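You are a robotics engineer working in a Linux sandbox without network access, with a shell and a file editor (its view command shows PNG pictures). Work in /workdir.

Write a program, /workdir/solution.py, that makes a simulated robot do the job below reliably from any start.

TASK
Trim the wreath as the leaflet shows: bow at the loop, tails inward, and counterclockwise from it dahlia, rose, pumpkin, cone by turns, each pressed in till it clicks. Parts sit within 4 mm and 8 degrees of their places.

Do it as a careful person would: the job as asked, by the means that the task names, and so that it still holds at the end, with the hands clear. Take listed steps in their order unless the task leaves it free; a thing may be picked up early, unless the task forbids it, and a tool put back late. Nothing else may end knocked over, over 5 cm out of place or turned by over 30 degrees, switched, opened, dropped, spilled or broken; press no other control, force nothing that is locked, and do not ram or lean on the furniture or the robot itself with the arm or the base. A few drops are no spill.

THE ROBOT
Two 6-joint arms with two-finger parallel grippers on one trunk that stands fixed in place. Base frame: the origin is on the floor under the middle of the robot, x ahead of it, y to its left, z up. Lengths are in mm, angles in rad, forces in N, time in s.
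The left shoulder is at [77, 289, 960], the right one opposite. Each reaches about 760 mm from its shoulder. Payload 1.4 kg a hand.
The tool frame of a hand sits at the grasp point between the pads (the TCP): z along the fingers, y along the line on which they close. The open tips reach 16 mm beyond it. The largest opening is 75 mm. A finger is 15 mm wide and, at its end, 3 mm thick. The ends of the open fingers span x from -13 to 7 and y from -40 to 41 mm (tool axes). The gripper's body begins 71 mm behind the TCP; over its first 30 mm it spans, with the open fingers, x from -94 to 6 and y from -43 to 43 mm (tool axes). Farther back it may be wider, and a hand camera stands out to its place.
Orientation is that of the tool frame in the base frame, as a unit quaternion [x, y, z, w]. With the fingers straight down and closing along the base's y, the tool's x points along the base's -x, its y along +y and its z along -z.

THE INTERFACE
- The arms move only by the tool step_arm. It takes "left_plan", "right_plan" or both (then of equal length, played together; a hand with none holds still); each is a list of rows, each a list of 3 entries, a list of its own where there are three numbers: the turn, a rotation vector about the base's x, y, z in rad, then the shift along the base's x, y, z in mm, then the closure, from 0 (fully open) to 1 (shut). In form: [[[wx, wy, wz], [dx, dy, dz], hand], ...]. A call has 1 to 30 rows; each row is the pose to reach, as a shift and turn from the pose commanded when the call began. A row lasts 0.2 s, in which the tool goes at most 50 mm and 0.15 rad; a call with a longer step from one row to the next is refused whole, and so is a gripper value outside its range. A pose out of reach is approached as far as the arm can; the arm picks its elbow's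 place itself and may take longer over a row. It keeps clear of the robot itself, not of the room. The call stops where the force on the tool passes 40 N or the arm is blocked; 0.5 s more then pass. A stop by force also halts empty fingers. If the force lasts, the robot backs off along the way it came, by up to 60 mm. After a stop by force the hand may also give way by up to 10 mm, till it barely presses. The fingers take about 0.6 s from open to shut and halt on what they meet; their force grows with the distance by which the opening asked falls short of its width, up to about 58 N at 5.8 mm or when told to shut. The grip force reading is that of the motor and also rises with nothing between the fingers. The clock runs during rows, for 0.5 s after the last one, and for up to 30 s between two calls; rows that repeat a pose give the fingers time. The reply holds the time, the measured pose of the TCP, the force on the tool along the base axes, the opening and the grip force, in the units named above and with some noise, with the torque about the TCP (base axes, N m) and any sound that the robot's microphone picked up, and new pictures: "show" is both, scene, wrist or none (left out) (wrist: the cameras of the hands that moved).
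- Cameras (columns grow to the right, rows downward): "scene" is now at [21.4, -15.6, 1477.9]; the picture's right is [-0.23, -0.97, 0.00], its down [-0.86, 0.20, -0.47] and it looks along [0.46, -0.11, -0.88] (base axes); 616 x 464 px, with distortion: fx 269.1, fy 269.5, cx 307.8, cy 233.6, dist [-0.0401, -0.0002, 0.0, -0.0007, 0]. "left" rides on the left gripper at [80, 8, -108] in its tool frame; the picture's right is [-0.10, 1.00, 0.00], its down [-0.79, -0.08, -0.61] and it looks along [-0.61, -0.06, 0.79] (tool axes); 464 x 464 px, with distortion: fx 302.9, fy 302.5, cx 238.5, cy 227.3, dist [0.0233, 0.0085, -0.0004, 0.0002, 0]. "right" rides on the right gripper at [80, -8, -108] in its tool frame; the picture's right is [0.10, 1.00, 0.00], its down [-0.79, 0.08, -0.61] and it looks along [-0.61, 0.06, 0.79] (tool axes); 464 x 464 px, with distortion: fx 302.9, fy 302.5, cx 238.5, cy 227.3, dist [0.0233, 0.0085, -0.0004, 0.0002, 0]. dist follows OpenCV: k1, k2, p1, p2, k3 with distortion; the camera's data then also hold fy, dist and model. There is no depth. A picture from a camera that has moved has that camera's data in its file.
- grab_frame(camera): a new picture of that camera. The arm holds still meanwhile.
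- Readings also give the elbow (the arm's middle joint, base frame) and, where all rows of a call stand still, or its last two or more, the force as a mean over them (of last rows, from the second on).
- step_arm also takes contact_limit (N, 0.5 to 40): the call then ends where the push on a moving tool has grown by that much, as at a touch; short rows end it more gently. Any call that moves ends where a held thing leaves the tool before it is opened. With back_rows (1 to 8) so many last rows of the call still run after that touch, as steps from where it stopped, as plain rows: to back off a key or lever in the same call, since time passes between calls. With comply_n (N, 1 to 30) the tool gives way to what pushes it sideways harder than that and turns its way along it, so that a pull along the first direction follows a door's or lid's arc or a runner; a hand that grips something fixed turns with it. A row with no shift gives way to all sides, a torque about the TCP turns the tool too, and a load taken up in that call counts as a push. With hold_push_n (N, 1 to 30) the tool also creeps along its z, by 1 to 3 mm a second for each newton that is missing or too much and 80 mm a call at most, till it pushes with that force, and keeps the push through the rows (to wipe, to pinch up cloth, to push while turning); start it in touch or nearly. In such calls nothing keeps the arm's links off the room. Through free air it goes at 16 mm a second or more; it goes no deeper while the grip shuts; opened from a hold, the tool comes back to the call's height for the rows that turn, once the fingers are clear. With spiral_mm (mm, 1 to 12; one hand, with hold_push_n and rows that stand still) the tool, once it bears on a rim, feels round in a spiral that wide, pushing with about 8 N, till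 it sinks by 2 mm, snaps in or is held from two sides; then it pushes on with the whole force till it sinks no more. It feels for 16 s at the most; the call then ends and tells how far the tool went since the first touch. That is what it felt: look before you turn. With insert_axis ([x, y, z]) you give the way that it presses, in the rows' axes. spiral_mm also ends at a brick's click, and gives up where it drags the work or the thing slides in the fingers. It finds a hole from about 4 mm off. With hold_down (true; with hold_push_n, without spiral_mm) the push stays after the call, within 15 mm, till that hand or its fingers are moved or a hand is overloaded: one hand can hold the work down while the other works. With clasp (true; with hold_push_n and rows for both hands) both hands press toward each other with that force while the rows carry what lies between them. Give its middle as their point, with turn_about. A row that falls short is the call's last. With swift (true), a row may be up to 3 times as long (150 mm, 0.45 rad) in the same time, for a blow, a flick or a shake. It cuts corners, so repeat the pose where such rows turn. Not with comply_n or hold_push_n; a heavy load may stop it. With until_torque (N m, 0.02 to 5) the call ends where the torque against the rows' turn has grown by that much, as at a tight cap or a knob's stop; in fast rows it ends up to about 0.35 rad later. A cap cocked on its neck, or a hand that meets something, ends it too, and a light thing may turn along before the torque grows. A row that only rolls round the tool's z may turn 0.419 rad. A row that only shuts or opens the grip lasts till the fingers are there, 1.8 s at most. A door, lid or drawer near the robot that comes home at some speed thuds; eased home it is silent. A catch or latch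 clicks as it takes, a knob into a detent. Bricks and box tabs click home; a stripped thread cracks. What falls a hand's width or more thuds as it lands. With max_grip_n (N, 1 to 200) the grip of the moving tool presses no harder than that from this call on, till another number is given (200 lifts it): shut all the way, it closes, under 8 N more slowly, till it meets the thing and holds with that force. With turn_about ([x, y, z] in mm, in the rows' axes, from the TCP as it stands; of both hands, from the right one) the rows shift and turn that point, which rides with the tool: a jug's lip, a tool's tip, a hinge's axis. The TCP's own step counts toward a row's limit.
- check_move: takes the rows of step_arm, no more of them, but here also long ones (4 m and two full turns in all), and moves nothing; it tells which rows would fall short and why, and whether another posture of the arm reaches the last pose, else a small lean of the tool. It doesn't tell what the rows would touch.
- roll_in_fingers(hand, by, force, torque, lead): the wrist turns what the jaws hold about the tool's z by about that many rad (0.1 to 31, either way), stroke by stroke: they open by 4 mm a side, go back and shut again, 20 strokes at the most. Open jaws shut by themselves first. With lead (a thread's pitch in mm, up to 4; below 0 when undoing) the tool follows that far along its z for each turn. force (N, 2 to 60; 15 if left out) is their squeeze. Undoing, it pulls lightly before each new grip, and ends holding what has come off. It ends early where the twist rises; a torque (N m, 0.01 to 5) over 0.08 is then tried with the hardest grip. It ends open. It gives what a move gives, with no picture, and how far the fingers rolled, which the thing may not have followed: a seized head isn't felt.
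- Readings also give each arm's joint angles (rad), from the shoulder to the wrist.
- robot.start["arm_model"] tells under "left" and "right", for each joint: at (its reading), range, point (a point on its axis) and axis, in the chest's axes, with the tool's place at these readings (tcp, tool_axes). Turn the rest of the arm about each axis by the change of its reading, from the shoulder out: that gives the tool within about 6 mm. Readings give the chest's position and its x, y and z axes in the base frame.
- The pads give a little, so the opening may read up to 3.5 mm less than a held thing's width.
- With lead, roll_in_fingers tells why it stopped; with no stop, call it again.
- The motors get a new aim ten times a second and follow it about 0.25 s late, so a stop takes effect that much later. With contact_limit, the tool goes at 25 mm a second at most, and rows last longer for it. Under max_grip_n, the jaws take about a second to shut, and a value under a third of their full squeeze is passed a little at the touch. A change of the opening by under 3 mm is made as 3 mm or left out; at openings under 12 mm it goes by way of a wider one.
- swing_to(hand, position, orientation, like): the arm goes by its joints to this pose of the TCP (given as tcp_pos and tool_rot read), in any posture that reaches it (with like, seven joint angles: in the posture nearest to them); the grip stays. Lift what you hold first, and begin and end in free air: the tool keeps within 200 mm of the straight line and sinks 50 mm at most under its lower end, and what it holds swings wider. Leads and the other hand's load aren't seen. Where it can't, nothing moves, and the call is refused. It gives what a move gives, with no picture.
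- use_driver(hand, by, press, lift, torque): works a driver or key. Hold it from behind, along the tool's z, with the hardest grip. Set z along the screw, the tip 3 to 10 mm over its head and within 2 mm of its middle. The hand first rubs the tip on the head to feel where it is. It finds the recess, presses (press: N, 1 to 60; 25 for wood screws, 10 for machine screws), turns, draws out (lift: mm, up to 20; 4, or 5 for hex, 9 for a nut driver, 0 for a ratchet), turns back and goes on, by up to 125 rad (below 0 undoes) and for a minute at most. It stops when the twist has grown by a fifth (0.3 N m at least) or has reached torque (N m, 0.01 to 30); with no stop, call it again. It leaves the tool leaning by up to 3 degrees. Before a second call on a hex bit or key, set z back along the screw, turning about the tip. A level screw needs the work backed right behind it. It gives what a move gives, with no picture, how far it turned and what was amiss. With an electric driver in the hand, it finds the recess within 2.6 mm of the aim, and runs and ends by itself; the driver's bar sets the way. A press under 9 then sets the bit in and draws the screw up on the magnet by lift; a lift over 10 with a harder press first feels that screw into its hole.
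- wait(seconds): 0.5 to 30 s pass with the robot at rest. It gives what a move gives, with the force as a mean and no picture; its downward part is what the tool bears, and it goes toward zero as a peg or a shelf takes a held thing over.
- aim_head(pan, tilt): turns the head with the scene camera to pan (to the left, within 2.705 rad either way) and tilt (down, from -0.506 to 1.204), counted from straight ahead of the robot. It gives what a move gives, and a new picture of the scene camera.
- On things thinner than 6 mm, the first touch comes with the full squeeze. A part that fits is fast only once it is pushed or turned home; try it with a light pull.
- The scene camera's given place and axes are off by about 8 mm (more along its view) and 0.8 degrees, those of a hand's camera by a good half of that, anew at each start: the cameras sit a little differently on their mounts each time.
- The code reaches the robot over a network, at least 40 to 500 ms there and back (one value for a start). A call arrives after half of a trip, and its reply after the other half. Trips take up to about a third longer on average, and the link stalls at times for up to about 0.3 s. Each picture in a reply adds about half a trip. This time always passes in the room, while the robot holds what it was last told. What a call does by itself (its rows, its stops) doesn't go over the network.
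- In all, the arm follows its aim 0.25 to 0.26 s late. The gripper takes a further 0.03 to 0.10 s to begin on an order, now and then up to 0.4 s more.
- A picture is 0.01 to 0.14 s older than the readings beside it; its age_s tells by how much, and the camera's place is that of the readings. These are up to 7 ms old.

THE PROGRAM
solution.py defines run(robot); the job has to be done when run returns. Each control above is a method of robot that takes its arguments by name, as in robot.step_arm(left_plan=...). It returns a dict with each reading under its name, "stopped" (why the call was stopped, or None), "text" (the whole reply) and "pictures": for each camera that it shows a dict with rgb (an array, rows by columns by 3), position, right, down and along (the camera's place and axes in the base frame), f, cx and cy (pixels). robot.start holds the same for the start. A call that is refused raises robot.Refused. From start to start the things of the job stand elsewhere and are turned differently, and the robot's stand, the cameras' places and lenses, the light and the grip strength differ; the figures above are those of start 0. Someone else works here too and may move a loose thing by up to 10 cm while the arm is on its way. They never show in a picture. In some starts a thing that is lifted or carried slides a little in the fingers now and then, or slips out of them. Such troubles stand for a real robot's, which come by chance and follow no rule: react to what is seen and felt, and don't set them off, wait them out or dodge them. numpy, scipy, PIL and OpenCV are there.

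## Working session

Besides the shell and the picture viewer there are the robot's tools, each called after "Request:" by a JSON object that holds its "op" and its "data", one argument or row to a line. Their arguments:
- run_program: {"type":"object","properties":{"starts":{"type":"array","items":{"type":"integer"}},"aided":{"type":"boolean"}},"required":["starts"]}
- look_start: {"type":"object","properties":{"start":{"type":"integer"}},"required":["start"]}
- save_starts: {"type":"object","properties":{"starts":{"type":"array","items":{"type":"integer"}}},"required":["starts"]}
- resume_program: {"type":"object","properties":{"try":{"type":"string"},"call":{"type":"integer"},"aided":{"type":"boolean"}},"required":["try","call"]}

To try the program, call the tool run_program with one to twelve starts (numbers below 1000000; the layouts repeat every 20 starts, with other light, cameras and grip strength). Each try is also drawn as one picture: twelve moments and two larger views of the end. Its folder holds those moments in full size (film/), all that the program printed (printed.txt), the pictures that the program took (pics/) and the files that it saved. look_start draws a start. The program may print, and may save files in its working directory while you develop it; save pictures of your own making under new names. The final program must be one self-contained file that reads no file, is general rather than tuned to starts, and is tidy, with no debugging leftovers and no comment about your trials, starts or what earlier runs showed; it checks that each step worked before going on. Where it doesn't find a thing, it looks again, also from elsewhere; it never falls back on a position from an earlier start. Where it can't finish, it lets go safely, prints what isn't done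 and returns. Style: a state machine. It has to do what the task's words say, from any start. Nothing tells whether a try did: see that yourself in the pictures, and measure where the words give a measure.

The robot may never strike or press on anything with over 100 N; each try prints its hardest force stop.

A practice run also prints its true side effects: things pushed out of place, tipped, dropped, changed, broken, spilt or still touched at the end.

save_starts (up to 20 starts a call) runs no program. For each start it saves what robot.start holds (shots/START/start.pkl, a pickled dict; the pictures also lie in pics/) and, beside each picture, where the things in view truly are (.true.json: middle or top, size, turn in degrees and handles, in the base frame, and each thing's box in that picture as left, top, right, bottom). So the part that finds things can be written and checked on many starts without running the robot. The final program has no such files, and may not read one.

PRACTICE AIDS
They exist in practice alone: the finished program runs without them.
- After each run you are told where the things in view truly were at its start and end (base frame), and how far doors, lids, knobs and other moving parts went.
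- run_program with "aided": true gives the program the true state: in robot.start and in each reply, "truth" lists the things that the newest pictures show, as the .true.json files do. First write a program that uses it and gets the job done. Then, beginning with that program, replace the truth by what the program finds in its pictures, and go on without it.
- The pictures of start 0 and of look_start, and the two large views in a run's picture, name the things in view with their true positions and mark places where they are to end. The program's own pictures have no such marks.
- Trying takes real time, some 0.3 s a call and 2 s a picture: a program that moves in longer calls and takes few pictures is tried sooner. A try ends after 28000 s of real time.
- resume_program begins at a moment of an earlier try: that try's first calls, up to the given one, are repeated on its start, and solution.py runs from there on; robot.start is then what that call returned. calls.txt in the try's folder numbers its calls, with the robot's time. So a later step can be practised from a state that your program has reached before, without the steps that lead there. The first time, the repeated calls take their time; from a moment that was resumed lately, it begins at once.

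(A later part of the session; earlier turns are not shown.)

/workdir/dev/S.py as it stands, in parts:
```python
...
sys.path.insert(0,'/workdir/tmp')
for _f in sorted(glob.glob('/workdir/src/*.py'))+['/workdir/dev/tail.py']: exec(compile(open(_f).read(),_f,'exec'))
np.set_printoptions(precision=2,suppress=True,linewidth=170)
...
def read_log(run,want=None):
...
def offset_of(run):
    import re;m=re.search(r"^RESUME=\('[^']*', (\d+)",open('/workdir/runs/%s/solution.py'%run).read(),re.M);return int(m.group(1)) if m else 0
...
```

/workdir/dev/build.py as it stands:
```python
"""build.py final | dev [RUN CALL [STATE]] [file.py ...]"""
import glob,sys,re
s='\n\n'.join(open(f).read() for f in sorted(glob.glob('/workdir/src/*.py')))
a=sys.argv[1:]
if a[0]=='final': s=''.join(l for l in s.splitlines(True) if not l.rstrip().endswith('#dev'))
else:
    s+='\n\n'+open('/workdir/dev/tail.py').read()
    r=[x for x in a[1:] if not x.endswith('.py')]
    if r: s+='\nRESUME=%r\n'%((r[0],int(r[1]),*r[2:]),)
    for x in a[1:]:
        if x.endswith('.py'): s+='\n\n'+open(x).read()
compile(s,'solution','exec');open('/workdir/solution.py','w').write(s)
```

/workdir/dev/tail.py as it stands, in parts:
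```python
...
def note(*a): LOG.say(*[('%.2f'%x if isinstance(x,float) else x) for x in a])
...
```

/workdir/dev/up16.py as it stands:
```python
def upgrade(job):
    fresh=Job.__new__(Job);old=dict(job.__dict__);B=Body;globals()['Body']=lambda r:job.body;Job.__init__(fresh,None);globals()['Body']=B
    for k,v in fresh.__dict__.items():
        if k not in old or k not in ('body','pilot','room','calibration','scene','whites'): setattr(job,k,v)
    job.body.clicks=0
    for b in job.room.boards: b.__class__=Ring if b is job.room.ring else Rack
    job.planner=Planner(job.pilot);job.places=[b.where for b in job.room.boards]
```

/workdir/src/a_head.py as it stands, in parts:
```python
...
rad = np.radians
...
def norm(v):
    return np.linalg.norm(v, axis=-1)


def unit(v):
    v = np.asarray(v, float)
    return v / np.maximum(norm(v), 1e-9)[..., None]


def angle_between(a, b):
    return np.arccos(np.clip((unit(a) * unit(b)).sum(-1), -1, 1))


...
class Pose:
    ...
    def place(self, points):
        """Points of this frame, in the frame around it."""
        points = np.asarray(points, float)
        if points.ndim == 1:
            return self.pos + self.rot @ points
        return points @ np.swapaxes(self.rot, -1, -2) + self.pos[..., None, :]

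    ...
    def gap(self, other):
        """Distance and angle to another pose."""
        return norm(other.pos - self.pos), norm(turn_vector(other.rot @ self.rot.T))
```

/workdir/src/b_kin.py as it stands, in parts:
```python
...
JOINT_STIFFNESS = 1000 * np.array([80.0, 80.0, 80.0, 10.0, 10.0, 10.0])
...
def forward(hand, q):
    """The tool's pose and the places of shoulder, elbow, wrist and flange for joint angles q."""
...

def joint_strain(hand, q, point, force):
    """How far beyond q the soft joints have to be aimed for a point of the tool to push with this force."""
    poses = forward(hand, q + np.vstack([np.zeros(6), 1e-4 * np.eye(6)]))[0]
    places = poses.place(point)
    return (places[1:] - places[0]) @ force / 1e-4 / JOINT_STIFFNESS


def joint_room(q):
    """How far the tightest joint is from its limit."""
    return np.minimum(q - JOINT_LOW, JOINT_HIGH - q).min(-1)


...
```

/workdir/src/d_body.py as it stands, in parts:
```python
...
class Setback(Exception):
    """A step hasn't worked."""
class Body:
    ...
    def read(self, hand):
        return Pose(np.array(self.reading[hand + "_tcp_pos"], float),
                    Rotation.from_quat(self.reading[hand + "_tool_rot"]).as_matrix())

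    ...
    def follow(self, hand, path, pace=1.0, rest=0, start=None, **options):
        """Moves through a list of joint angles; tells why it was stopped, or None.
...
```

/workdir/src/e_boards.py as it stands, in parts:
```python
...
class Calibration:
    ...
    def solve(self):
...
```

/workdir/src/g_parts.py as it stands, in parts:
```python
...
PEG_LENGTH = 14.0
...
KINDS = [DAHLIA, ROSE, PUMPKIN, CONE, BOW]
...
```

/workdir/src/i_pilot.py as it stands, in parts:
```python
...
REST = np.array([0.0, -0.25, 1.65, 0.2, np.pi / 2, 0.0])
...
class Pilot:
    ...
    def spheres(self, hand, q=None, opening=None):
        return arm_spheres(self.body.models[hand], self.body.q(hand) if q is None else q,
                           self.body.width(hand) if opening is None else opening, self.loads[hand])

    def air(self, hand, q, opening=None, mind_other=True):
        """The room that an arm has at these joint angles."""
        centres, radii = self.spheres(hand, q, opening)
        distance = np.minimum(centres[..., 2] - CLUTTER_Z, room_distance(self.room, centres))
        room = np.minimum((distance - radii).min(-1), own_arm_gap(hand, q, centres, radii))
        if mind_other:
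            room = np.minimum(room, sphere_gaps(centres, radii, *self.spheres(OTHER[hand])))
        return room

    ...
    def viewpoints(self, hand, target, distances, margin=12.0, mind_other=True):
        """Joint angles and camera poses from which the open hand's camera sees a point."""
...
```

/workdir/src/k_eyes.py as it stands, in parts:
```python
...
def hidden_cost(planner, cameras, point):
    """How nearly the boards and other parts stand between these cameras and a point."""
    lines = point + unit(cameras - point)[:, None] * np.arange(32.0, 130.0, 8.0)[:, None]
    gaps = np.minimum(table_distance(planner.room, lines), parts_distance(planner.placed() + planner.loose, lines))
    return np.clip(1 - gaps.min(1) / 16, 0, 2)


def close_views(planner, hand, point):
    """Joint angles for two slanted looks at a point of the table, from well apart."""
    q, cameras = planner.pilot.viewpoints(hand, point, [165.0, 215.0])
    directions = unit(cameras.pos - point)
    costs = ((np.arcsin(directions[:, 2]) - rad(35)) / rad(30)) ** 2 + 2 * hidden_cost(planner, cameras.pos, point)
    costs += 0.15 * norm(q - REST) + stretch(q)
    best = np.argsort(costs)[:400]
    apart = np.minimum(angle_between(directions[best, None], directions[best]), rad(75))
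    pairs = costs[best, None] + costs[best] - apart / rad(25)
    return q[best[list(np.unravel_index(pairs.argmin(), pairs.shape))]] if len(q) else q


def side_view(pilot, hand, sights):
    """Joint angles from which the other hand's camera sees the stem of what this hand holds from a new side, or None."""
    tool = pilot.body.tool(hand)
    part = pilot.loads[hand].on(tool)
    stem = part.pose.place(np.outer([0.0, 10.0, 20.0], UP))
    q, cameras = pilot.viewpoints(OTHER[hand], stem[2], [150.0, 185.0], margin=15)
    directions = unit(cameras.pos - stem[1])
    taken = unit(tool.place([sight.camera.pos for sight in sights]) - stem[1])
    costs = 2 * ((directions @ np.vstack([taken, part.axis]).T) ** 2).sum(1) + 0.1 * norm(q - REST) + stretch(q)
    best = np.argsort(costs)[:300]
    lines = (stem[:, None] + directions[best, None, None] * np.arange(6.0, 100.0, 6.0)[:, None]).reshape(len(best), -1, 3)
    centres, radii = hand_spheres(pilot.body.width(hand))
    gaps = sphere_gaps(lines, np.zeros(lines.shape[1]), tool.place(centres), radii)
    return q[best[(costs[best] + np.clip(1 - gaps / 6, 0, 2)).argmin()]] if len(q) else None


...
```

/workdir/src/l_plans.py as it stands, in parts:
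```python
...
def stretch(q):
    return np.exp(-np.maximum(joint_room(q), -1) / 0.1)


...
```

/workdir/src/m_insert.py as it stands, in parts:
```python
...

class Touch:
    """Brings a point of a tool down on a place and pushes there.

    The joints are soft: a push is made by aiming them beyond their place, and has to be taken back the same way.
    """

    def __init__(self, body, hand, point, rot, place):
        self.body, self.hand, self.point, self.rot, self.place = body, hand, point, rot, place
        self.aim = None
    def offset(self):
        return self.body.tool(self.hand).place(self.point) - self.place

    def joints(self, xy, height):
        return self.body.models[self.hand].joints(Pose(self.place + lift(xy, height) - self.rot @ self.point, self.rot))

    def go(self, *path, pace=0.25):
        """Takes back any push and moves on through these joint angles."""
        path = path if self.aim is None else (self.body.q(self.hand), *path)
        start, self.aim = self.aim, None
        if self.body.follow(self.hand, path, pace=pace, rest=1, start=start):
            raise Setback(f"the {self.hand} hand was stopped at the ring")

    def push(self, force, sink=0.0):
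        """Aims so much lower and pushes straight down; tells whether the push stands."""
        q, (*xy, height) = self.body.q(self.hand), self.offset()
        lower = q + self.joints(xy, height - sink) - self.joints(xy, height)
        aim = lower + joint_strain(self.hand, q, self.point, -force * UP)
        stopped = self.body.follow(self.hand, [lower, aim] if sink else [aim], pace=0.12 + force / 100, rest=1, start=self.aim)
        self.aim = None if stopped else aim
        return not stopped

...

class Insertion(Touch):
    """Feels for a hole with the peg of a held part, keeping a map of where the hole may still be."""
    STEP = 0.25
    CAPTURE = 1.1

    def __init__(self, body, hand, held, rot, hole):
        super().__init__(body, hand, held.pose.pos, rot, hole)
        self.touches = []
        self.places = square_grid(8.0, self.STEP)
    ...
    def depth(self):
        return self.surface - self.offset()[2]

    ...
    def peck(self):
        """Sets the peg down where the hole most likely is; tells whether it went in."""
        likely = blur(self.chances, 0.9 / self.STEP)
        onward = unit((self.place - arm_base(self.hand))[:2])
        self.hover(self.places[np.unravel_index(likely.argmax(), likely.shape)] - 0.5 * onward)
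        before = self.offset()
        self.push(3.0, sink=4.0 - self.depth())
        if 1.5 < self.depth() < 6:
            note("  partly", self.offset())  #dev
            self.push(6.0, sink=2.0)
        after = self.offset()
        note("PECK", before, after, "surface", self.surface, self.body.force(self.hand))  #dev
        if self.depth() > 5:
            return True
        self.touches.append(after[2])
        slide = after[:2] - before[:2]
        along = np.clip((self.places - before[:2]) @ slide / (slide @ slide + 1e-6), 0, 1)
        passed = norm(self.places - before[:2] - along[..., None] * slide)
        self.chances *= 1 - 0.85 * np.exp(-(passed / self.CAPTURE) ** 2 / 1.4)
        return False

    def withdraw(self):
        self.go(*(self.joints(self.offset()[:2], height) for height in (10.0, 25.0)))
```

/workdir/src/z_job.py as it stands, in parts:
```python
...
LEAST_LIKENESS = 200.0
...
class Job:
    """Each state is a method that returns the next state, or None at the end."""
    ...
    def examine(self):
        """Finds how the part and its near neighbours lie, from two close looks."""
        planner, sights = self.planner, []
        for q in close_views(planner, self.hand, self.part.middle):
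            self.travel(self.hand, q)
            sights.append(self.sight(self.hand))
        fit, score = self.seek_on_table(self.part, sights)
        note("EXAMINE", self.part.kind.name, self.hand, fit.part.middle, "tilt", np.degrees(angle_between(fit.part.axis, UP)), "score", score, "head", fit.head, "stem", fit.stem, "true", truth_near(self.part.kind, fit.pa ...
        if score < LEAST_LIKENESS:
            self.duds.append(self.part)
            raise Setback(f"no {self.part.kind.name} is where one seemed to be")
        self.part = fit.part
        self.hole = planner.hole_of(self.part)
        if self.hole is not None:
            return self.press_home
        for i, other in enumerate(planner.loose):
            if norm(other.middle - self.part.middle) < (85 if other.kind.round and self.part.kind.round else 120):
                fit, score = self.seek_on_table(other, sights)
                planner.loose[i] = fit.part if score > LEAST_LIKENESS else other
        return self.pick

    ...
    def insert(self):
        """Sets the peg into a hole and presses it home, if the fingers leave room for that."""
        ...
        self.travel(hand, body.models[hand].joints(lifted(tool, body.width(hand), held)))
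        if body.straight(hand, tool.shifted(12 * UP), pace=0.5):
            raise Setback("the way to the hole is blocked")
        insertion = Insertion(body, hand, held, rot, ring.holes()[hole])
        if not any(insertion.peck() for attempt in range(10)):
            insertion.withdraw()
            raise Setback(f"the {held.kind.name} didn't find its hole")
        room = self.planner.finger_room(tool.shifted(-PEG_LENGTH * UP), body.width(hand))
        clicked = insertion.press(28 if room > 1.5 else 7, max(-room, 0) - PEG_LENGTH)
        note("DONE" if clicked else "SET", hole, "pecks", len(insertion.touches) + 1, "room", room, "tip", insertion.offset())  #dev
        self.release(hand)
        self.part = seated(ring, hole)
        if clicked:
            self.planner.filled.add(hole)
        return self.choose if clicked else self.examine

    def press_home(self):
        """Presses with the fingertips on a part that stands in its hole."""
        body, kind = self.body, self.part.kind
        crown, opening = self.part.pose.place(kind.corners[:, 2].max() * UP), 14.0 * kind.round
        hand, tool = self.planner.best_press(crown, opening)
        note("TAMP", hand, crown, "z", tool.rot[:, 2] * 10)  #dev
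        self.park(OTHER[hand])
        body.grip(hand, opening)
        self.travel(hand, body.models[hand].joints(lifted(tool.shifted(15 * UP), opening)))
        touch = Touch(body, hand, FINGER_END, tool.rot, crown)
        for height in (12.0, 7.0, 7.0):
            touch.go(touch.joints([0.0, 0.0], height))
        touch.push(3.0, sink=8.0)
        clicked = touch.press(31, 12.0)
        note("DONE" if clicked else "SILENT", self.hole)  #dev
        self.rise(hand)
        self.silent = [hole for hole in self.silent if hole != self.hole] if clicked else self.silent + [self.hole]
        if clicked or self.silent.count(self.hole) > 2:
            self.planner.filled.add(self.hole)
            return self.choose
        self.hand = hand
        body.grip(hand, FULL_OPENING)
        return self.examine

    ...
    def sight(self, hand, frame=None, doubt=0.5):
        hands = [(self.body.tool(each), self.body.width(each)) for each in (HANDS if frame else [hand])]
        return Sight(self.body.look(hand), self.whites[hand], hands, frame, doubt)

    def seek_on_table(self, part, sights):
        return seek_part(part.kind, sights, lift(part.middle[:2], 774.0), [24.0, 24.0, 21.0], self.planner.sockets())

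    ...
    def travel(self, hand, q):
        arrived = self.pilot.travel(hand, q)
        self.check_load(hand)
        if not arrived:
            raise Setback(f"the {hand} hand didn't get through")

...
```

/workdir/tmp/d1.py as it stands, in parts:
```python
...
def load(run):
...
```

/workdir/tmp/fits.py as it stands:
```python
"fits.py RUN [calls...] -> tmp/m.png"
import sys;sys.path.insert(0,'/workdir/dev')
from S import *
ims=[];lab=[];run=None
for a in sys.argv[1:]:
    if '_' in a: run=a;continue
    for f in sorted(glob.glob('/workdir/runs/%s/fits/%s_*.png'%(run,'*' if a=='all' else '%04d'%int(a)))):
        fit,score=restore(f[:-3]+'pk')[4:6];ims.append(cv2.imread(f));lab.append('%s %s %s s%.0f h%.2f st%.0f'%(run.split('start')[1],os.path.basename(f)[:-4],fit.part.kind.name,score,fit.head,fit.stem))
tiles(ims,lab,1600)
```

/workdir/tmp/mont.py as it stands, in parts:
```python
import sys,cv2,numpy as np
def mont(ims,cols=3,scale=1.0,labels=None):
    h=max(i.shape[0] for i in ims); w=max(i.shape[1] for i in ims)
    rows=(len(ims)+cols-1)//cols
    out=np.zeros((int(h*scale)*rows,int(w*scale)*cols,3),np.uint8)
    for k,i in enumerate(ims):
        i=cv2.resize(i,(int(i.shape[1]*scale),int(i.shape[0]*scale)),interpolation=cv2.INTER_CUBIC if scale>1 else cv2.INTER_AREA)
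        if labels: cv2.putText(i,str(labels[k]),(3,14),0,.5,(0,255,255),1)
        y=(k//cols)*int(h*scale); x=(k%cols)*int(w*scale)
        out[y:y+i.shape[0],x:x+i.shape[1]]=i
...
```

View /workdir/tmp/m.png

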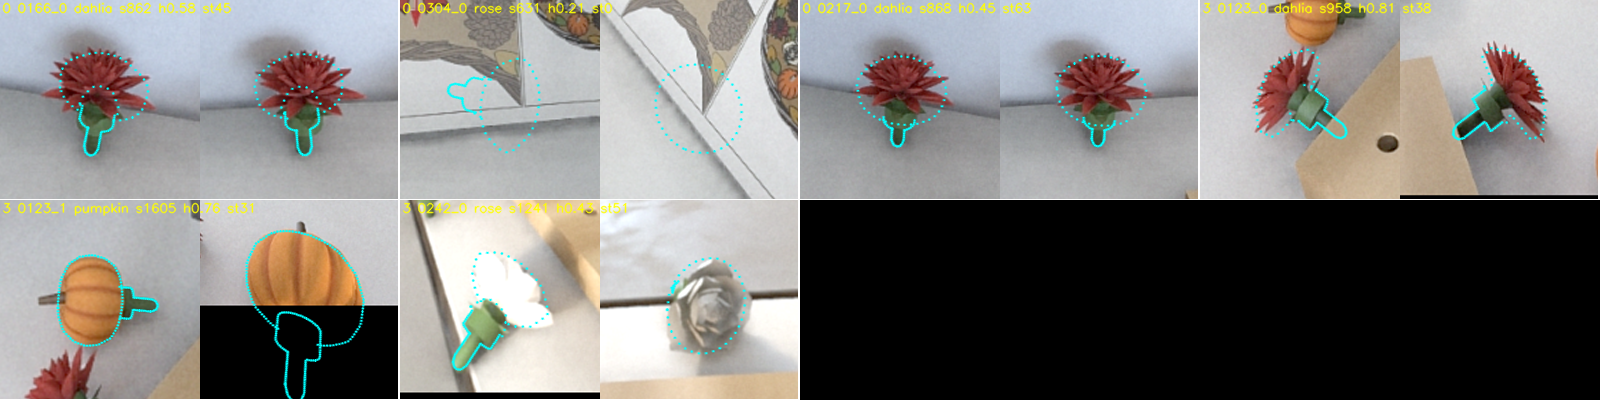

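```bash
cd /workdir && cat > tmp/h5.py <<'E'
import sys;sys.path.insert(0,'/workdir/dev')
from S import *
for run in sys.argv[1:]:
    L=read_log(run,[]);o=offset_of(run);last=None;out=[]
    for i,(n,k,r) in enumerate(L):
        t=[t for t in r.get('truth') or [] if 'ring' in t['name']]
        if not t: continue
        p=np.r_[t[0]['centre'],t[0]['yaw']]
        if last is not None and np.abs(p-last).max()>=1: out.append('%d:%s'%(i+o,(p-last).astype(int).tolist()))
        last=p
    print(run,' '.join(out).replace(', ',','))
E
python3 tmp/h5.py 018_start3 018_start7; awk '/^SEAT 9 /,/== choose #186/' runs/018_start3/dev.txt | cut -c1-150 | tail -22;  awk '/^SEAT 6 /,/== choose #273/' runs/018_start3/dev.txt | cut -c1-150 | tail -17
```

```text
018_start3 73:[-1,-1,0,0] 114:[-1,1,1,0] 115:[0,0,-1,0] 179:[-2,-3,0,1] 214:[-2,-2,0,0] 266:[-1,0,0,0] 270:[-4,-1,0,0] 299:[-1,0,0,0] 302:[0,1,0,0]
018_start7 89:[0,1,0,0] 117:[-1,0,0,0] 121:[0,-1,0,0] 153:[0,-1,0,0] 187:[-1,1,0,0] 189:[0,0,0,1] 220:[-1,0,0,0] 223:[-1,0,0,0] 224:[-1,0,0,0] 251:[-1,0,0,0]
   #173 grab_frame {'camera': 'right'}
  holes [10  9  8  6  2  4  3] True moved [-0.8  0.1  0. ] slid 0.33
   #174 r  7 [ 0.7 20.1 -1.1] -> [266.3  -6.9 871.5] F [ 1.2  0.4 -0.3] w 43.0 57.7 t 366.8 
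   #175 r  4 [  0.6  -1.  -66.1] -> [266.7  -7.1 809.3] F [-0.5 -1.1  0.9] w 43.0 57.9 t 368.5 
   #176 r  3 [ -0.1  -1.1 -12.3] -> [266.2  -7.3 797.1] F [-0.6 -0.7  0.5] w 43.0 57.7 t 369.9 
   #177 r  2 [ 0.4 -0.9 -0.1] -> [266.4  -8.  795.9] F [ 0.7 -0.5  0.3] w 43.0 57.6 t 371.1 
   #178 r  6 [ -8.4 -11.2 -18.9] -> [265.7  -9.2 787.5] F [0.5 1.2 0.3] w 43.0 58.4 t 373.0 
PECK [-0.5 -0.2  2.4] [-1.5 -1.7 -6.1] surface 0.00 [0.5 1.2 0.3]
   #179 r  5 [-12.1 -16.6 -16.7] -> [264.  -14.8 780.4] F [-0.1  2.5  2.1] w 43.0 57.5 t 374.8 
PRESS 7 [ -3.5  -8.4 -13.2] [-0.1  2.5  2.1]
   #180 r  6 [-16.6 -25.3 -20.9] -> [263.  -16.7 778.1] F [0.3 1.7 8.8] w 43.0 57.4 t 376.8 
PRESS 12 [ -4.7 -10.7 -15.6] [0.3 1.7 8.8]
   #181 r  4 [-13.  -17.9 -11.5] -> [262.4 -17.4 777. ] F [-0.4  0.2 14. ] w 43.0 57.6 t 378.4 
PRESS 16 [ -5.4 -11.5 -16.7] [-0.4  0.2 14. ]
   #182 r  3 [ -9.7 -12.9  -7.1] -> [260.3 -18.9 774.5] F [-2.1  0.4 18. ] w 43.0 58.0 t 379.7 ['heard: snap']
PRESS 19 [ -7.6 -13.3 -19.2] [-2.1  0.4 18. ]
   #183 r  8 [58.8 82.5 58.7] -> [264.3 -12.8 779.5] F [-1.  -4.1  5.4] w 43.0 57.8 t 382.1 
DONE 9 pecks 1 room 4.01 tip [ -2.5  -5.5 -14.1]
   #184 r  2 [0. 0. 0.] -> [264.3 -12.9 779.7] F [0.1 0.3 0.4] w 52.0 0.0 t 383.9 
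   #185 r  5 [ 3.7 -1.2 76.1] -> [268.8 -11.6 853.6] F [ 0.8  0.6 -1. ] w 52.0 0.2 t 385.6 
   #186 r  2 [0. 0. 0.] -> [270.  -11.9 853.9] F [-0.4  0.1  0.2] w 75.0 0.1 t 387.0 
== choose #186 t 387.00 cpu 47 mb 692 07:13:39
  partly [-1.2 -0.6 -2.9]
   #265 l  5 [-4.  -3.6 -8.8] -> [320.3  99.5 792.7] F [1.4 1.6 0.1] w 41.2 55.8 t 553.1 
PECK [-1.3  1.   1.5] [ -2.5  -2.7 -10.1] surface 0.00 [1.4 1.6 0.1]
   #266 l  3 [-2.7 -1.8 -7.5] -> [320.   98.8 788.4] F [0.9 0.8 4.9] w 41.2 54.3 t 554.6 
PRESS 7 [ -3.   -3.8 -14.4] [0.9 0.8 4.9]
   #267 l  3 [ -7.   -4.5 -16.5] -> [319.8  98.1 787.1] F [1.  1.5 9.5] w 41.0 54.9 t 555.9 
PRESS 12 [ -3.2  -4.8 -15.7] [1.  1.5 9.5]
   #268 l  3 [ -5.6  -3.5 -10.7] -> [319.8  98.3 786. ] F [ 1.6  1.6 13.9] w 41.0 54.3 t 557.3 
PRESS 16 [ -3.2  -4.7 -16.8] [ 1.6  1.6 13.9]
   #269 l  2 [-4.3 -1.8 -7.9] -> [319.4  98.3 785.1] F [ 2.3 -1.9 16.2] w 40.8 53.5 t 558.5 ['heard: snap']
PRESS 19 [ -3.6  -4.4 -17.7] [ 2.3 -1.9 16.2]
   #270 l  5 [25.8 13.7 49.4] -> [318.6  99.9 788.1] F [ 0.7  1.  -0.5] w 40.8 54.2 t 560.2 
DONE 6 pecks 1 room 5.03 tip [ -4.2  -0.7 -14.9]
   #271 l  2 [0. 0. 0.] -> [318.6  99.3 788.9] F [ 0.5  0.5 -0.5] w 49.8 0.1 t 561.6 
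   #272 l  5 [ 13.  -17.5  73.7] -> [332.4  80.4 862. ] F [ 0.  -0.7 -0.9] w 49.8 0.1 t 563.3 
   #273 l  2 [0. 0. 0.] -> [332.6  79.9 862.5] F [ 0.5  0.1 -0.6] w 74.8 0.1 t 564.6 
== choose #273 t 564.60 cpu 69 mb 692 07:17:40
```

```bash
cd /workdir && python3 - <<'E'
def sub(f,a,b,n=1):
    s=open(f).read();assert a in s,(f,a);open(f,'w').write(s.replace(a,b) if n==0 else s.replace(a,b,n))
f='src/b_kin.py';s=open(f).read();a=s.index('def joint_strain');b=s.index('def joint_room')
open(f,'w').write(s[:a]+'''def joint_strain(hand, q, point, slant):
    """How far beyond q the soft joints have to be aimed for a point of the tool to push down with one newton.

    The push may lean, by up to a slope, towards the line in which the arm is stiffest.
    """
    places = forward(hand, q + np.vstack([np.zeros(6), 1e-4 * np.eye(6)]))[0].place(point)
    levers = (places[1:] - places[0]) / 1e-4
    bends = levers / JOINT_STIFFNESS[:, None]
    give = levers.T @ bends
    sideways = np.linalg.solve(give[:2, :2], give[:2, 2])
    return bends @ np.r_[unit(sideways) * min(norm(sideways), slant), -1.0]


'''+s[b:])
f='src/m_insert.py';s=open(f).read();a=s.index('    def push(');b=s.index('class Insertion')
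open(f,'w').write(s[:a]+'''    def push(self, force, sink=0.0, slant=0.0):
        """Aims so much lower and pushes down; tells whether the push stands."""
        q, (*xy, height) = self.body.q(self.hand), self.offset()
        lower = q + self.joints(xy, height - sink) - self.joints(xy, height)
        aim = lower + force * joint_strain(self.hand, q, self.point, slant)
        stopped = self.body.follow(self.hand, [lower, aim] if sink else [aim], pace=0.12 + force / 100, rest=1, start=self.aim)
        self.aim = None if stopped else aim
        return not stopped

    def press(self, most, height):
        """Pushes harder and harder, then eases off to a height; tells whether something clicked.

        Long steps against a thing would count as a blocked arm, so they are kept short.
        """
        clicks, start, q = self.body.clicks, self.offset(), self.body.q(self.hand)
        give = forward(self.hand, q)[0].gap(forward(self.hand, q + joint_strain(self.hand, q, self.point, SLANT))[0])[0]
        for force in np.arange(5.0, most + 1, min(4.0, 17 / give)):
            stands = self.push(force, slant=SLANT)
            note("PRESS", force, self.offset(), self.body.force(self.hand), "give", give)  #dev
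            if self.body.clicks > clicks or not stands or norm((self.offset() - start)[:2]) > 12:
                break
        self.go(self.joints(start[:2], height), pace=0.5)
        return self.body.clicks > clicks


'''+s[b:])
sub(f,'class Touch:','SLANT = 0.27\n\n\nclass Touch:')
sub(f,'''        if 1.5 < self.depth() < 6:
            note("  partly", self.offset())  #dev
            self.push(6.0, sink=2.0)
''','''        for force in (4.5, 6.0):
            if self.depth() < 6 and (self.depth() > 2.5 or self.body.force(self.hand)[2] < 2.3):
                note("  partly", self.offset(), self.body.force(self.hand))  #dev
                self.push(force, sink=2.0)
''')
sub(f,'''    def withdraw(self):''','''    def seat(self, room):
        """Lowers the peg as far as the fingers have room, and presses if they stay clear; tells whether it clicked."""
        height = max(-room, 0) - PEG_LENGTH
        self.go(self.joints(self.offset()[:2], height - 1))
        return room > 1.5 and self.press(25.0, height)

    def withdraw(self):''')
f='src/z_job.py'
sub(f,"insertion.press(28 if room > 1.5 else 7, max(-room, 0) - PEG_LENGTH)","insertion.seat(room)")
sub(f,"touch.push(3.0, sink=8.0)\n        clicked = touch.press(31, 12.0)","touch.push(1.5, sink=8.0)\n        clicked = touch.press(30.0, 12.0)")
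sub(f,'''        """Finds how the part and its near neighbours lie, from two close looks."""
        planner, sights = self.planner, []
        for q in close_views(planner, self.hand, self.part.middle):
            self.travel(self.hand, q)
            sights.append(self.sight(self.hand))
        fit, score = self.seek_on_table(self.part, sights)
''','''        """Finds how the part and its near neighbours lie, from close looks."""
        planner, sights = self.planner, []
        for count, q in enumerate(close_views(planner, self.hand, self.part.middle)):
            self.travel(self.hand, q)
            sights.append(self.sight(self.hand))
            if count:
                fit, score = self.seek_on_table(self.part, sights)
                directions = np.array([sight.camera.pos for sight in sights]) - fit.part.middle
                if score < 0 or fit.stem > 15 and angle_between(directions[:, None], directions).max() > rad(40):
                    break
''')
sub(f,"        if score < LEAST_LIKENESS:\n","        if score < LEAST_LIKENESS or (fit.stem < 6 and fit.head < 0.4):\n")
f='src/k_eyes.py';s=open(f).read();a=s.index('def close_views');b=s.index('def side_view')
open(f,'w').write(s[:a]+'''def close_views(planner, hand, point):
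    """Joint angles for four slanted looks at a point of the table; the first two lie far apart."""
    q, cameras = planner.pilot.viewpoints(hand, point, [165.0, 215.0])
    if not len(q):
        raise Setback("a part lies beyond the cameras' reach")
    directions = unit(cameras.pos - point)
    costs = ((np.arcsin(directions[:, 2]) - rad(35)) / rad(30)) ** 2 + 2 * hidden_cost(planner, cameras.pos, point)
    costs += 0.15 * norm(q - REST) + stretch(q)
    order = np.argsort(costs)
    best = order[np.unique(np.round(directions[order] * 8), axis=0, return_index=True)[1]]
    apart = np.minimum(angle_between(directions[best, None], directions[best]), rad(75)) / rad(22)
    pairs = costs[best, None] + costs[best] - apart
    chosen = list(np.unravel_index(pairs.argmin(), pairs.shape))
    for more in range(2):
        chosen.append((costs[best] - apart[chosen].min(0)).argmin())
    return q[best[chosen]]


'''+s[b:])
sub('src/i_pilot.py','''        centres, radii = self.spheres(hand, q, opening)
        distance''','''        if q.ndim > 1 and len(q) > 200:
            return np.concatenate([self.air(hand, some, opening, mind_other) for some in np.array_split(q, 2)])
        centres, radii = self.spheres(hand, q, opening)
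        distance''')
sub('src/i_pilot.py','''        """The room that an arm has at these joint angles."""
        if q.ndim''','''        """The room that an arm has at these joint angles."""
        if q.ndim''')
E
cat > dev/bowonly.py <<'E'
_cp=checkpoint
def checkpoint(job,state):
    _cp(job,state)
    for k in KINDS[:4]: job.rounds[k]=99
    if job.setbacks>=5: raise KeyboardInterrupt
Job.report=lambda s:None
E
python3 - <<'E'
import sys;sys.path.insert(0,'/workdir/dev')
from S import *
import resource
for s in range(20):
    f=glob.glob('/workdir/shots/%d/start.pkl'%s)
    if f:
        st=pickle.load(open(f[0],'rb'));T=[]
        for g in glob.glob('/workdir/shots/%d/pics/*.true.json'%s):
            import json;J=json.load(open(g));J=J if isinstance(J,list) else J.get('things',J)
            T+=[t for t in J if 'bow' in t['name'] or 'ring' in t['name']]
        print(s,sorted({(t['name'][:6],*t['centre'],t['yaw'],t['tilt']) for t in T}))
E
```

```text
0 [('wreath', 431.0, -80.0, 749.0, -90.0, 0)]
1 [('ribbon', 378.0, -345.0, 760.0, -159.0, 2), ('wreath', 473.0, 35.0, 749.0, -91.0, 0)]
2 [('ribbon', 420.0, -341.0, 760.0, 106.0, 3), ('wreath', 440.0, 11.0, 749.0, -96.0, 0)]
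3 [('ribbon', 366.0, -425.0, 753.0, -27.0, 25), ('wreath', 431.0, 20.0, 749.0, -90.0, 0)]
4 [('ribbon', 476.0, -476.0, 760.0, 154.0, 2), ('wreath', 482.0, -26.0, 749.0, -82.0, 0)]
5 [('ribbon', 628.0, -402.0, 753.0, 2.0, 25), ('wreath', 481.0, 20.0, 749.0, -90.0, 0)]
6 [('wreath', 428.0, -5.0, 749.0, -90.0, 0)]
7 [('wreath', 508.0, 75.0, 749.0, -90.0, 0)]
8 [('wreath', 498.0, -66.0, 749.0, -87.0, 0)]
9 [('ribbon', 580.0, -490.0, 760.0, -164.0, 3), ('wreath', 508.0, -20.0, 749.0, -92.0, 0)]
10 [('wreath', 506.0, -42.0, 749.0, -88.0, 0)]
11 [('wreath', 431.0, 70.0, 749.0, -90.0, 0)]
12 [('wreath', 431.0, 70.0, 749.0, -89.0, 0)]
13 [('wreath', 531.0, -30.0, 749.0, -90.0, 0)]
14 [('ribbon', 320.0, -402.0, 753.0, -6.0, 25), ('wreath', 434.0, 60.0, 749.0, -89.0, 0)]
15 [('wreath', 495.0, 36.0, 749.0, -93.0, 0)]
16 [('wreath', 537.0, 66.0, 749.0, -93.0, 0)]
17 [('wreath', 444.0, 20.0, 749.0, -94.0, 0)]
18 [('ribbon', 622.0, -361.0, 753.0, -150.0, 25), ('wreath', 491.0, 62.0, 749.0, -87.0, 0)]
19 [('wreath', 481.0, 52.0, 749.0, 88.0, 0)]
```

```bash
cd /workdir && python3 dev/build.py dev dev/bowonly.py
```

```text
(no output)
```

Request:
{"op": "run_program", "data": {
  "starts": [1,3,7,9,19],
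  "aided": true
}}

```text
start 1: the program ran to its end; ended at 264 s after 120 calls; force stops 0; side effects: none; picture: runs/019_start1/film.png
truly, at the start (base frame, mm): wreath ring middle [473.0, 35.0, 749.0], turned -91.0 degrees; dahlia pick middle [452.0, -461.0, 762.0], turned 33.0 degrees; rose pick middle [655.0, 252.0, 764.0], turned -177.0 degrees; pumpkin pick middle [684.0, -238.0, 758.0], turned -134.0 degrees; cone pick middle [261.0, 351.0, 760.0], turned -163.0 degrees; dahlia pick middle [448.0, 416.0, 762.0], turned 9.0 degrees; rose pick middle [568.0, 256.0, 770.0], turned -90.0 degrees; pumpkin pick middle [405.0, -215.0, 776.0], turned -90.0 degrees; cone pick middle [259.0, -227.0, 760.0], turned -134.0 degrees; pumpkin pick middle [271.0, 296.0, 758.0], turned 92.0 degrees; cone pick middle [731.0, 348.0, 760.0], turned -8.0 degrees; dahlia pick middle [280.0, -338.0, 762.0], turned -32.0 degrees; rose pick middle [408.0, 256.0, 770.0], turned -90.0 degrees; pumpkin pick middle [607.0, -393.0, 758.0], turned -148.0 degrees; cone pick middle [718.0, -367.0, 759.0], turned -161.0 degrees; ribbon bow middle [378.0, -345.0, 760.0], turned -159.0 degrees
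truly, at the end (base frame, mm): wreath ring middle [473.0, 34.0, 749.0], turned -91.0 degrees; dahlia pick middle [452.0, -461.0, 762.0], turned 33.0 degrees; rose pick middle [655.0, 252.0, 764.0], turned -177.0 degrees; pumpkin pick middle [684.0, -238.0, 758.0], turned -134.0 degrees; cone pick middle [261.0, 351.0, 760.0], turned -163.0 degrees; dahlia pick middle [448.0, 416.0, 762.0], turned 9.0 degrees; rose pick middle [568.0, 256.0, 770.0], turned -90.0 degrees; pumpkin pick middle [405.0, -215.0, 776.0], turned -90.0 degrees; cone pick middle [259.0, -227.0, 760.0], turned -134.0 degrees; dahlia pick middle [598.0, -282.0, 762.0], turned 96.0 degrees; rose pick middle [639.0, 378.0, 764.0], turned -171.0 degrees; pumpkin pick middle [271.0, 296.0, 758.0], turned 92.0 degrees; cone pick middle [731.0, 348.0, 760.0], turned -8.0 degrees; dahlia pick middle [280.0, -338.0, 762.0], turned -32.0 degrees; rose pick middle [408.0, 256.0, 770.0], turned -90.0 degrees; pumpkin pick middle [607.0, -393.0, 758.0], turned -148.0 degrees

start 3: the program ran to its end; ended at 234 s after 98 calls; force stops 0; side effects: none; picture: runs/019_start3/film.png
truly, at the start (base frame, mm): wreath ring middle [431.0, 20.0, 749.0], turned -90.0 degrees; dahlia pick middle [343.0, -342.0, 754.0], turned 83.0 degrees; rose pick middle [317.0, 412.0, 751.0], turned -111.0 degrees; cone pick middle [210.0, 319.0, 760.0], turned -146.0 degrees; dahlia pick middle [569.0, 294.0, 762.0], turned 12.0 degrees; rose pick middle [427.0, 416.0, 764.0], turned 178.0 degrees; pumpkin pick middle [343.0, -153.0, 762.0], turned 131.0 degrees; cone pick middle [275.0, -215.0, 781.0], turned -90.0 degrees; dahlia pick middle [564.0, -220.0, 752.0], turned -65.0 degrees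; rose pick middle [438.0, 256.0, 770.0], turned -90.0 degrees; pumpkin pick middle [211.0, 262.0, 762.0], turned 103.0 degrees; cone pick middle [557.0, 412.0, 759.0], turned 16.0 degrees; dahlia pick middle [253.0, -389.0, 762.0], turned 53.0 degrees; rose pick middle [358.0, 256.0, 770.0], turned -90.0 degrees; cone pick middle [435.0, -295.0, 781.0], turned -90.0 degrees; ribbon bow middle [366.0, -425.0, 753.0], turned -27.0 degrees
truly, at the end (base frame, mm): wreath ring middle [431.0, 20.0, 749.0], turned -90.0 degrees; dahlia pick middle [343.0, -342.0, 754.0], turned 83.0 degrees; rose pick middle [317.0, 412.0, 751.0], turned -111.0 degrees; pumpkin pick middle [534.0, -450.0, 758.0], turned -43.0 degrees; cone pick middle [210.0, 319.0, 760.0], turned -146.0 degrees; dahlia pick middle [569.0, 294.0, 762.0], turned 12.0 degrees; rose pick middle [427.0, 416.0, 764.0], turned 178.0 degrees; pumpkin pick middle [343.0, -153.0, 762.0], turned 131.0 degrees; cone pick middle [275.0, -215.0, 781.0], turned -90.0 degrees; dahlia pick middle [564.0, -220.0, 752.0], turned -65.0 degrees; rose pick middle [438.0, 256.0, 770.0], turned -90.0 degrees; pumpkin pick middle [211.0, 262.0, 762.0], turned 103.0 degrees; cone pick middle [557.0, 412.0, 759.0], turned 16.0 degrees; dahlia pick middle [253.0, -389.0, 762.0], turned 53.0 degrees; rose pick middle [358.0, 256.0, 770.0], turned -90.0 degrees; pumpkin pick middle [602.0, -279.0, 758.0], turned 98.0 degrees
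Setback: the right hand didn't get through.
Setback: the right hand didn't get through.
Setback: the right hand didn't get through.
Setback: the right hand didn't get through.
Setback: the right hand didn't get through.
dev stop

start 7: the program ran to its end; ended at 228 s after 111 calls; force stops 0; side effects: none; picture: runs/019_start7/film.png
truly, at the start (base frame, mm): wreath ring middle [508.0, 75.0, 749.0], turned -90.0 degrees; dahlia pick middle [486.0, -315.0, 754.0], turned -126.0 degrees; rose pick middle [496.0, 464.0, 764.0], turned 158.0 degrees; pumpkin pick middle [510.0, -114.0, 758.0], turned 20.0 degrees; cone pick middle [357.0, 449.0, 761.0], turned 153.0 degrees; dahlia pick middle [707.0, 362.0, 762.0], turned 65.0 degrees; rose pick middle [737.0, 446.0, 764.0], turned 131.0 degrees; pumpkin pick middle [430.0, -321.0, 758.0], turned 54.0 degrees; cone pick middle [375.0, -165.0, 781.0], turned -90.0 degrees; dahlia pick middle [616.0, -246.0, 768.0], turned -90.0 degrees; rose pick middle [538.0, 306.0, 770.0], turned -90.0 degrees; pumpkin pick middle [375.0, 305.0, 776.0], turned -90.0 degrees; cone pick middle [615.0, 385.0, 781.0], turned -90.0 degrees; dahlia pick middle [376.0, -246.0, 768.0], turned -90.0 degrees; rose pick middle [458.0, 306.0, 770.0], turned -90.0 degrees; cone pick middle [744.0, -201.0, 762.0], turned -157.0 degrees
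truly, at the end (base frame, mm): wreath ring middle [508.0, 75.0, 749.0], turned -90.0 degrees; dahlia pick middle [486.0, -315.0, 754.0], turned -126.0 degrees; rose pick middle [496.0, 464.0, 764.0], turned 158.0 degrees; pumpkin pick middle [510.0, -114.0, 758.0], turned 20.0 degrees; cone pick middle [357.0, 449.0, 761.0], turned 153.0 degrees; dahlia pick middle [707.0, 362.0, 762.0], turned 65.0 degrees; rose pick middle [737.0, 446.0, 764.0], turned 131.0 degrees; pumpkin pick middle [430.0, -321.0, 758.0], turned 54.0 degrees; cone pick middle [375.0, -165.0, 781.0], turned -90.0 degrees; dahlia pick middle [616.0, -246.0, 768.0], turned -90.0 degrees; rose pick middle [538.0, 306.0, 770.0], turned -90.0 degrees; pumpkin pick middle [375.0, 305.0, 776.0], turned -90.0 degrees; cone pick middle [615.0, 385.0, 781.0], turned -90.0 degrees; dahlia pick middle [376.0, -246.0, 768.0], turned -90.0 degrees; rose pick middle [458.0, 306.0, 770.0], turned -90.0 degrees; pumpkin pick middle [756.0, -313.0, 758.0], turned -47.0 degrees

start 9: the program ran to its end; ended at 425 s after 205 calls; force stops 0; side effects: none; picture: runs/019_start9/film.png
truly, at the start (base frame, mm): wreath ring middle [508.0, -20.0, 749.0], turned -92.0 degrees; dahlia pick middle [456.0, -346.0, 768.0], turned -90.0 degrees; rose pick middle [329.0, 198.0, 764.0], turned -11.0 degrees; cone pick middle [375.0, 285.0, 781.0], turned -90.0 degrees; dahlia pick middle [536.0, 284.0, 768.0], turned -90.0 degrees; rose pick middle [618.0, 206.0, 770.0], turned -90.0 degrees; pumpkin pick middle [516.0, -222.0, 759.0], turned -108.0 degrees; cone pick middle [387.0, -459.0, 760.0], turned 165.0 degrees; rose pick middle [445.0, 362.0, 764.0], turned 35.0 degrees; pumpkin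 pick middle [376.0, 366.0, 758.0], turned 58.0 degrees; cone pick middle [615.0, 285.0, 781.0], turned -90.0 degrees; dahlia pick middle [321.0, -350.0, 762.0], turned 82.0 degrees; rose pick middle [752.0, 221.0, 764.0], turned -97.0 degrees; pumpkin pick middle [690.0, -205.0, 758.0], turned 76.0 degrees; cone pick middle [536.0, -387.0, 768.0], turned 54.0 degrees; ribbon bow middle [580.0, -490.0, 760.0], turned -164.0 degrees
truly, at the end (base frame, mm): wreath ring middle [508.0, -20.0, 749.0], turned -92.0 degrees; dahlia pick middle [456.0, -346.0, 768.0], turned -90.0 degrees; rose pick middle [329.0, 198.0, 764.0], turned -11.0 degrees; pumpkin pick middle [705.0, -421.0, 758.0], turned 180.0 degrees; cone pick middle [375.0, 285.0, 781.0], turned -90.0 degrees; dahlia pick middle [536.0, 284.0, 768.0], turned -90.0 degrees; rose pick middle [618.0, 206.0, 770.0], turned -90.0 degrees; pumpkin pick middle [516.0, -222.0, 759.0], turned -108.0 degrees; cone pick middle [387.0, -459.0, 760.0], turned 165.0 degrees; dahlia pick middle [616.0, -346.0, 768.0], turned -90.0 degrees; rose pick middle [445.0, 362.0, 764.0], turned 35.0 degrees; pumpkin pick middle [376.0, 366.0, 758.0], turned 58.0 degrees; cone pick middle [615.0, 285.0, 781.0], turned -90.0 degrees; dahlia pick middle [321.0, -350.0, 762.0], turned 82.0 degrees; rose pick middle [752.0, 221.0, 764.0], turned -97.0 degrees; pumpkin pick middle [690.0, -205.0, 758.0], turned 76.0 degrees
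Setback: no bow is where one seemed to be.
Setback: no bow is where one seemed to be.
Setback: no bow is where one seemed to be.
Setback: no bow is where one seemed to be.

start 19: the program ran to its end; ended at 251 s after 118 calls; force stops 0; side effects: none; picture: runs/019_start19/film.png
truly, at the start (base frame, mm): wreath ring middle [481.0, 52.0, 749.0], turned 88.0 degrees; rose pick middle [408.0, 386.0, 770.0], turned -90.0 degrees; pumpkin pick middle [485.0, -165.0, 776.0], turned -90.0 degrees; cone pick middle [325.0, 385.0, 781.0], turned -90.0 degrees; dahlia pick middle [655.0, 395.0, 762.0], turned -137.0 degrees; rose pick middle [568.0, 306.0, 770.0], turned -90.0 degrees; pumpkin pick middle [468.0, -403.0, 758.0], turned 81.0 degrees; cone pick middle [325.0, -165.0, 781.0], turned -90.0 degrees; dahlia pick middle [293.0, -394.0, 762.0], turned 92.0 degrees; rose pick middle [488.0, 306.0, 770.0], turned -90.0 degrees; pumpkin pick middle [325.0, 305.0, 776.0], turned -90.0 degrees; cone pick middle [670.0, 269.0, 760.0], turned -42.0 degrees; dahlia pick middle [282.0, -279.0, 762.0], turned -89.0 degrees; rose pick middle [537.0, 470.0, 764.0], turned -130.0 degrees; pumpkin pick middle [638.0, -177.0, 758.0], turned -40.0 degrees; cone pick middle [485.0, -245.0, 781.0], turned -90.0 degrees
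truly, at the end (base frame, mm): wreath ring middle [480.0, 50.0, 749.0], turned 88.0 degrees; dahlia pick middle [671.0, -253.0, 762.0], turned 163.0 degrees; rose pick middle [408.0, 386.0, 770.0], turned -90.0 degrees; pumpkin pick middle [485.0, -165.0, 776.0], turned -90.0 degrees; cone pick middle [325.0, 385.0, 781.0], turned -90.0 degrees; dahlia pick middle [655.0, 395.0, 762.0], turned -137.0 degrees; rose pick middle [568.0, 306.0, 770.0], turned -90.0 degrees; pumpkin pick middle [468.0, -403.0, 758.0], turned 81.0 degrees; cone pick middle [325.0, -165.0, 781.0], turned -90.0 degrees; dahlia pick middle [293.0, -394.0, 762.0], turned 92.0 degrees; rose pick middle [488.0, 306.0, 770.0], turned -90.0 degrees; pumpkin pick middle [325.0, 305.0, 776.0], turned -90.0 degrees; cone pick middle [670.0, 269.0, 760.0], turned -42.0 degrees; dahlia pick middle [282.0, -279.0, 762.0], turned -89.0 degrees; rose pick middle [537.0, 470.0, 764.0], turned -130.0 degrees; pumpkin pick middle [638.0, -177.0, 758.0], turned -40.0 degrees
```

```bash
cd /workdir && python3 dev/sum.py 019 -v
```

```text
019_start1 done 1 pecks 2 | choose #118 t 259.80 cpu 35 mb 212 07:31:32
   #45 bow r(383,-362) t2/None s3728 Gr2.11/3584 I(52,1) PASS1.90 I(55,0) PASS0.86 I(95,0) h0 c0.59 sl0.3 DONE p2 F9.81
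   #118
019_start19 done 1 pecks 1 | choose #116 t 246.50 cpu 36 mb 213 07:31:13
   #43 bow r(449,-342) t34/None s4203 Gr1.56/2191 I(17,0) I(48,0) PASS1.38 I(86,0) PASS0.09 I(51,0) h0 c0.03 sl0.5 DONE p1 F17.00
   #116
019_start3 done 0 pecks  | recover #98 t 233.80 cpu 60 mb 214 07:30:38
   #41 bow r(373,-413) t25/None s2911 Gr2.29 <the right hand didn't get through  #48>
   #51 bow r(373,-413) t25/None s2840 Gr2.29 <the right hand didn't get through  #60>
   #63 bow r(373,-413) t25/None s2892 Gr2.30 <the right hand didn't get through  #72>
   #75 bow r(373,-413) t25/None s2879 Gr2.29 <the right hand didn't get through  #84>
   #87 bow r(373,-413) t25/None s2918 Gr2.30 <the right hand didn't get through  #96>
019_start7 done 1 pecks 1 | choose #108 t 222.30 cpu 31 mb 214 07:30:29
   #41 bow r(623,-361) t34/None s2736 Gr2.61/1679 I(115,0) PASS1.69 I(74,0) h0 c1.65 sl0.3 SET p1 F17.00 bow l(619,70) t0/None s3569 TAMP DONE F19.89
   #108
019_start9 done 0 pecks  | choose #204 t 424.80 cpu 128 mb 213 07:35:20
   #43 bow r(600,-496) t26/None s1253 <no bow is where one seemed to be  #44>
   #53 bow r(597,-493) t26/None s1249 <no bow is where one seemed to be  #55>
   #64 bow r(597,-493) t26/None s1253 <no bow is where one seemed to be  #66>
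   #75 bow r(597,-493) t26/None s1266 <no bow is where one seemed to be  #77>
   #86 SEARCH#88
   #126 SEARCH#127
   #165 SEARCH#166
   #204
```

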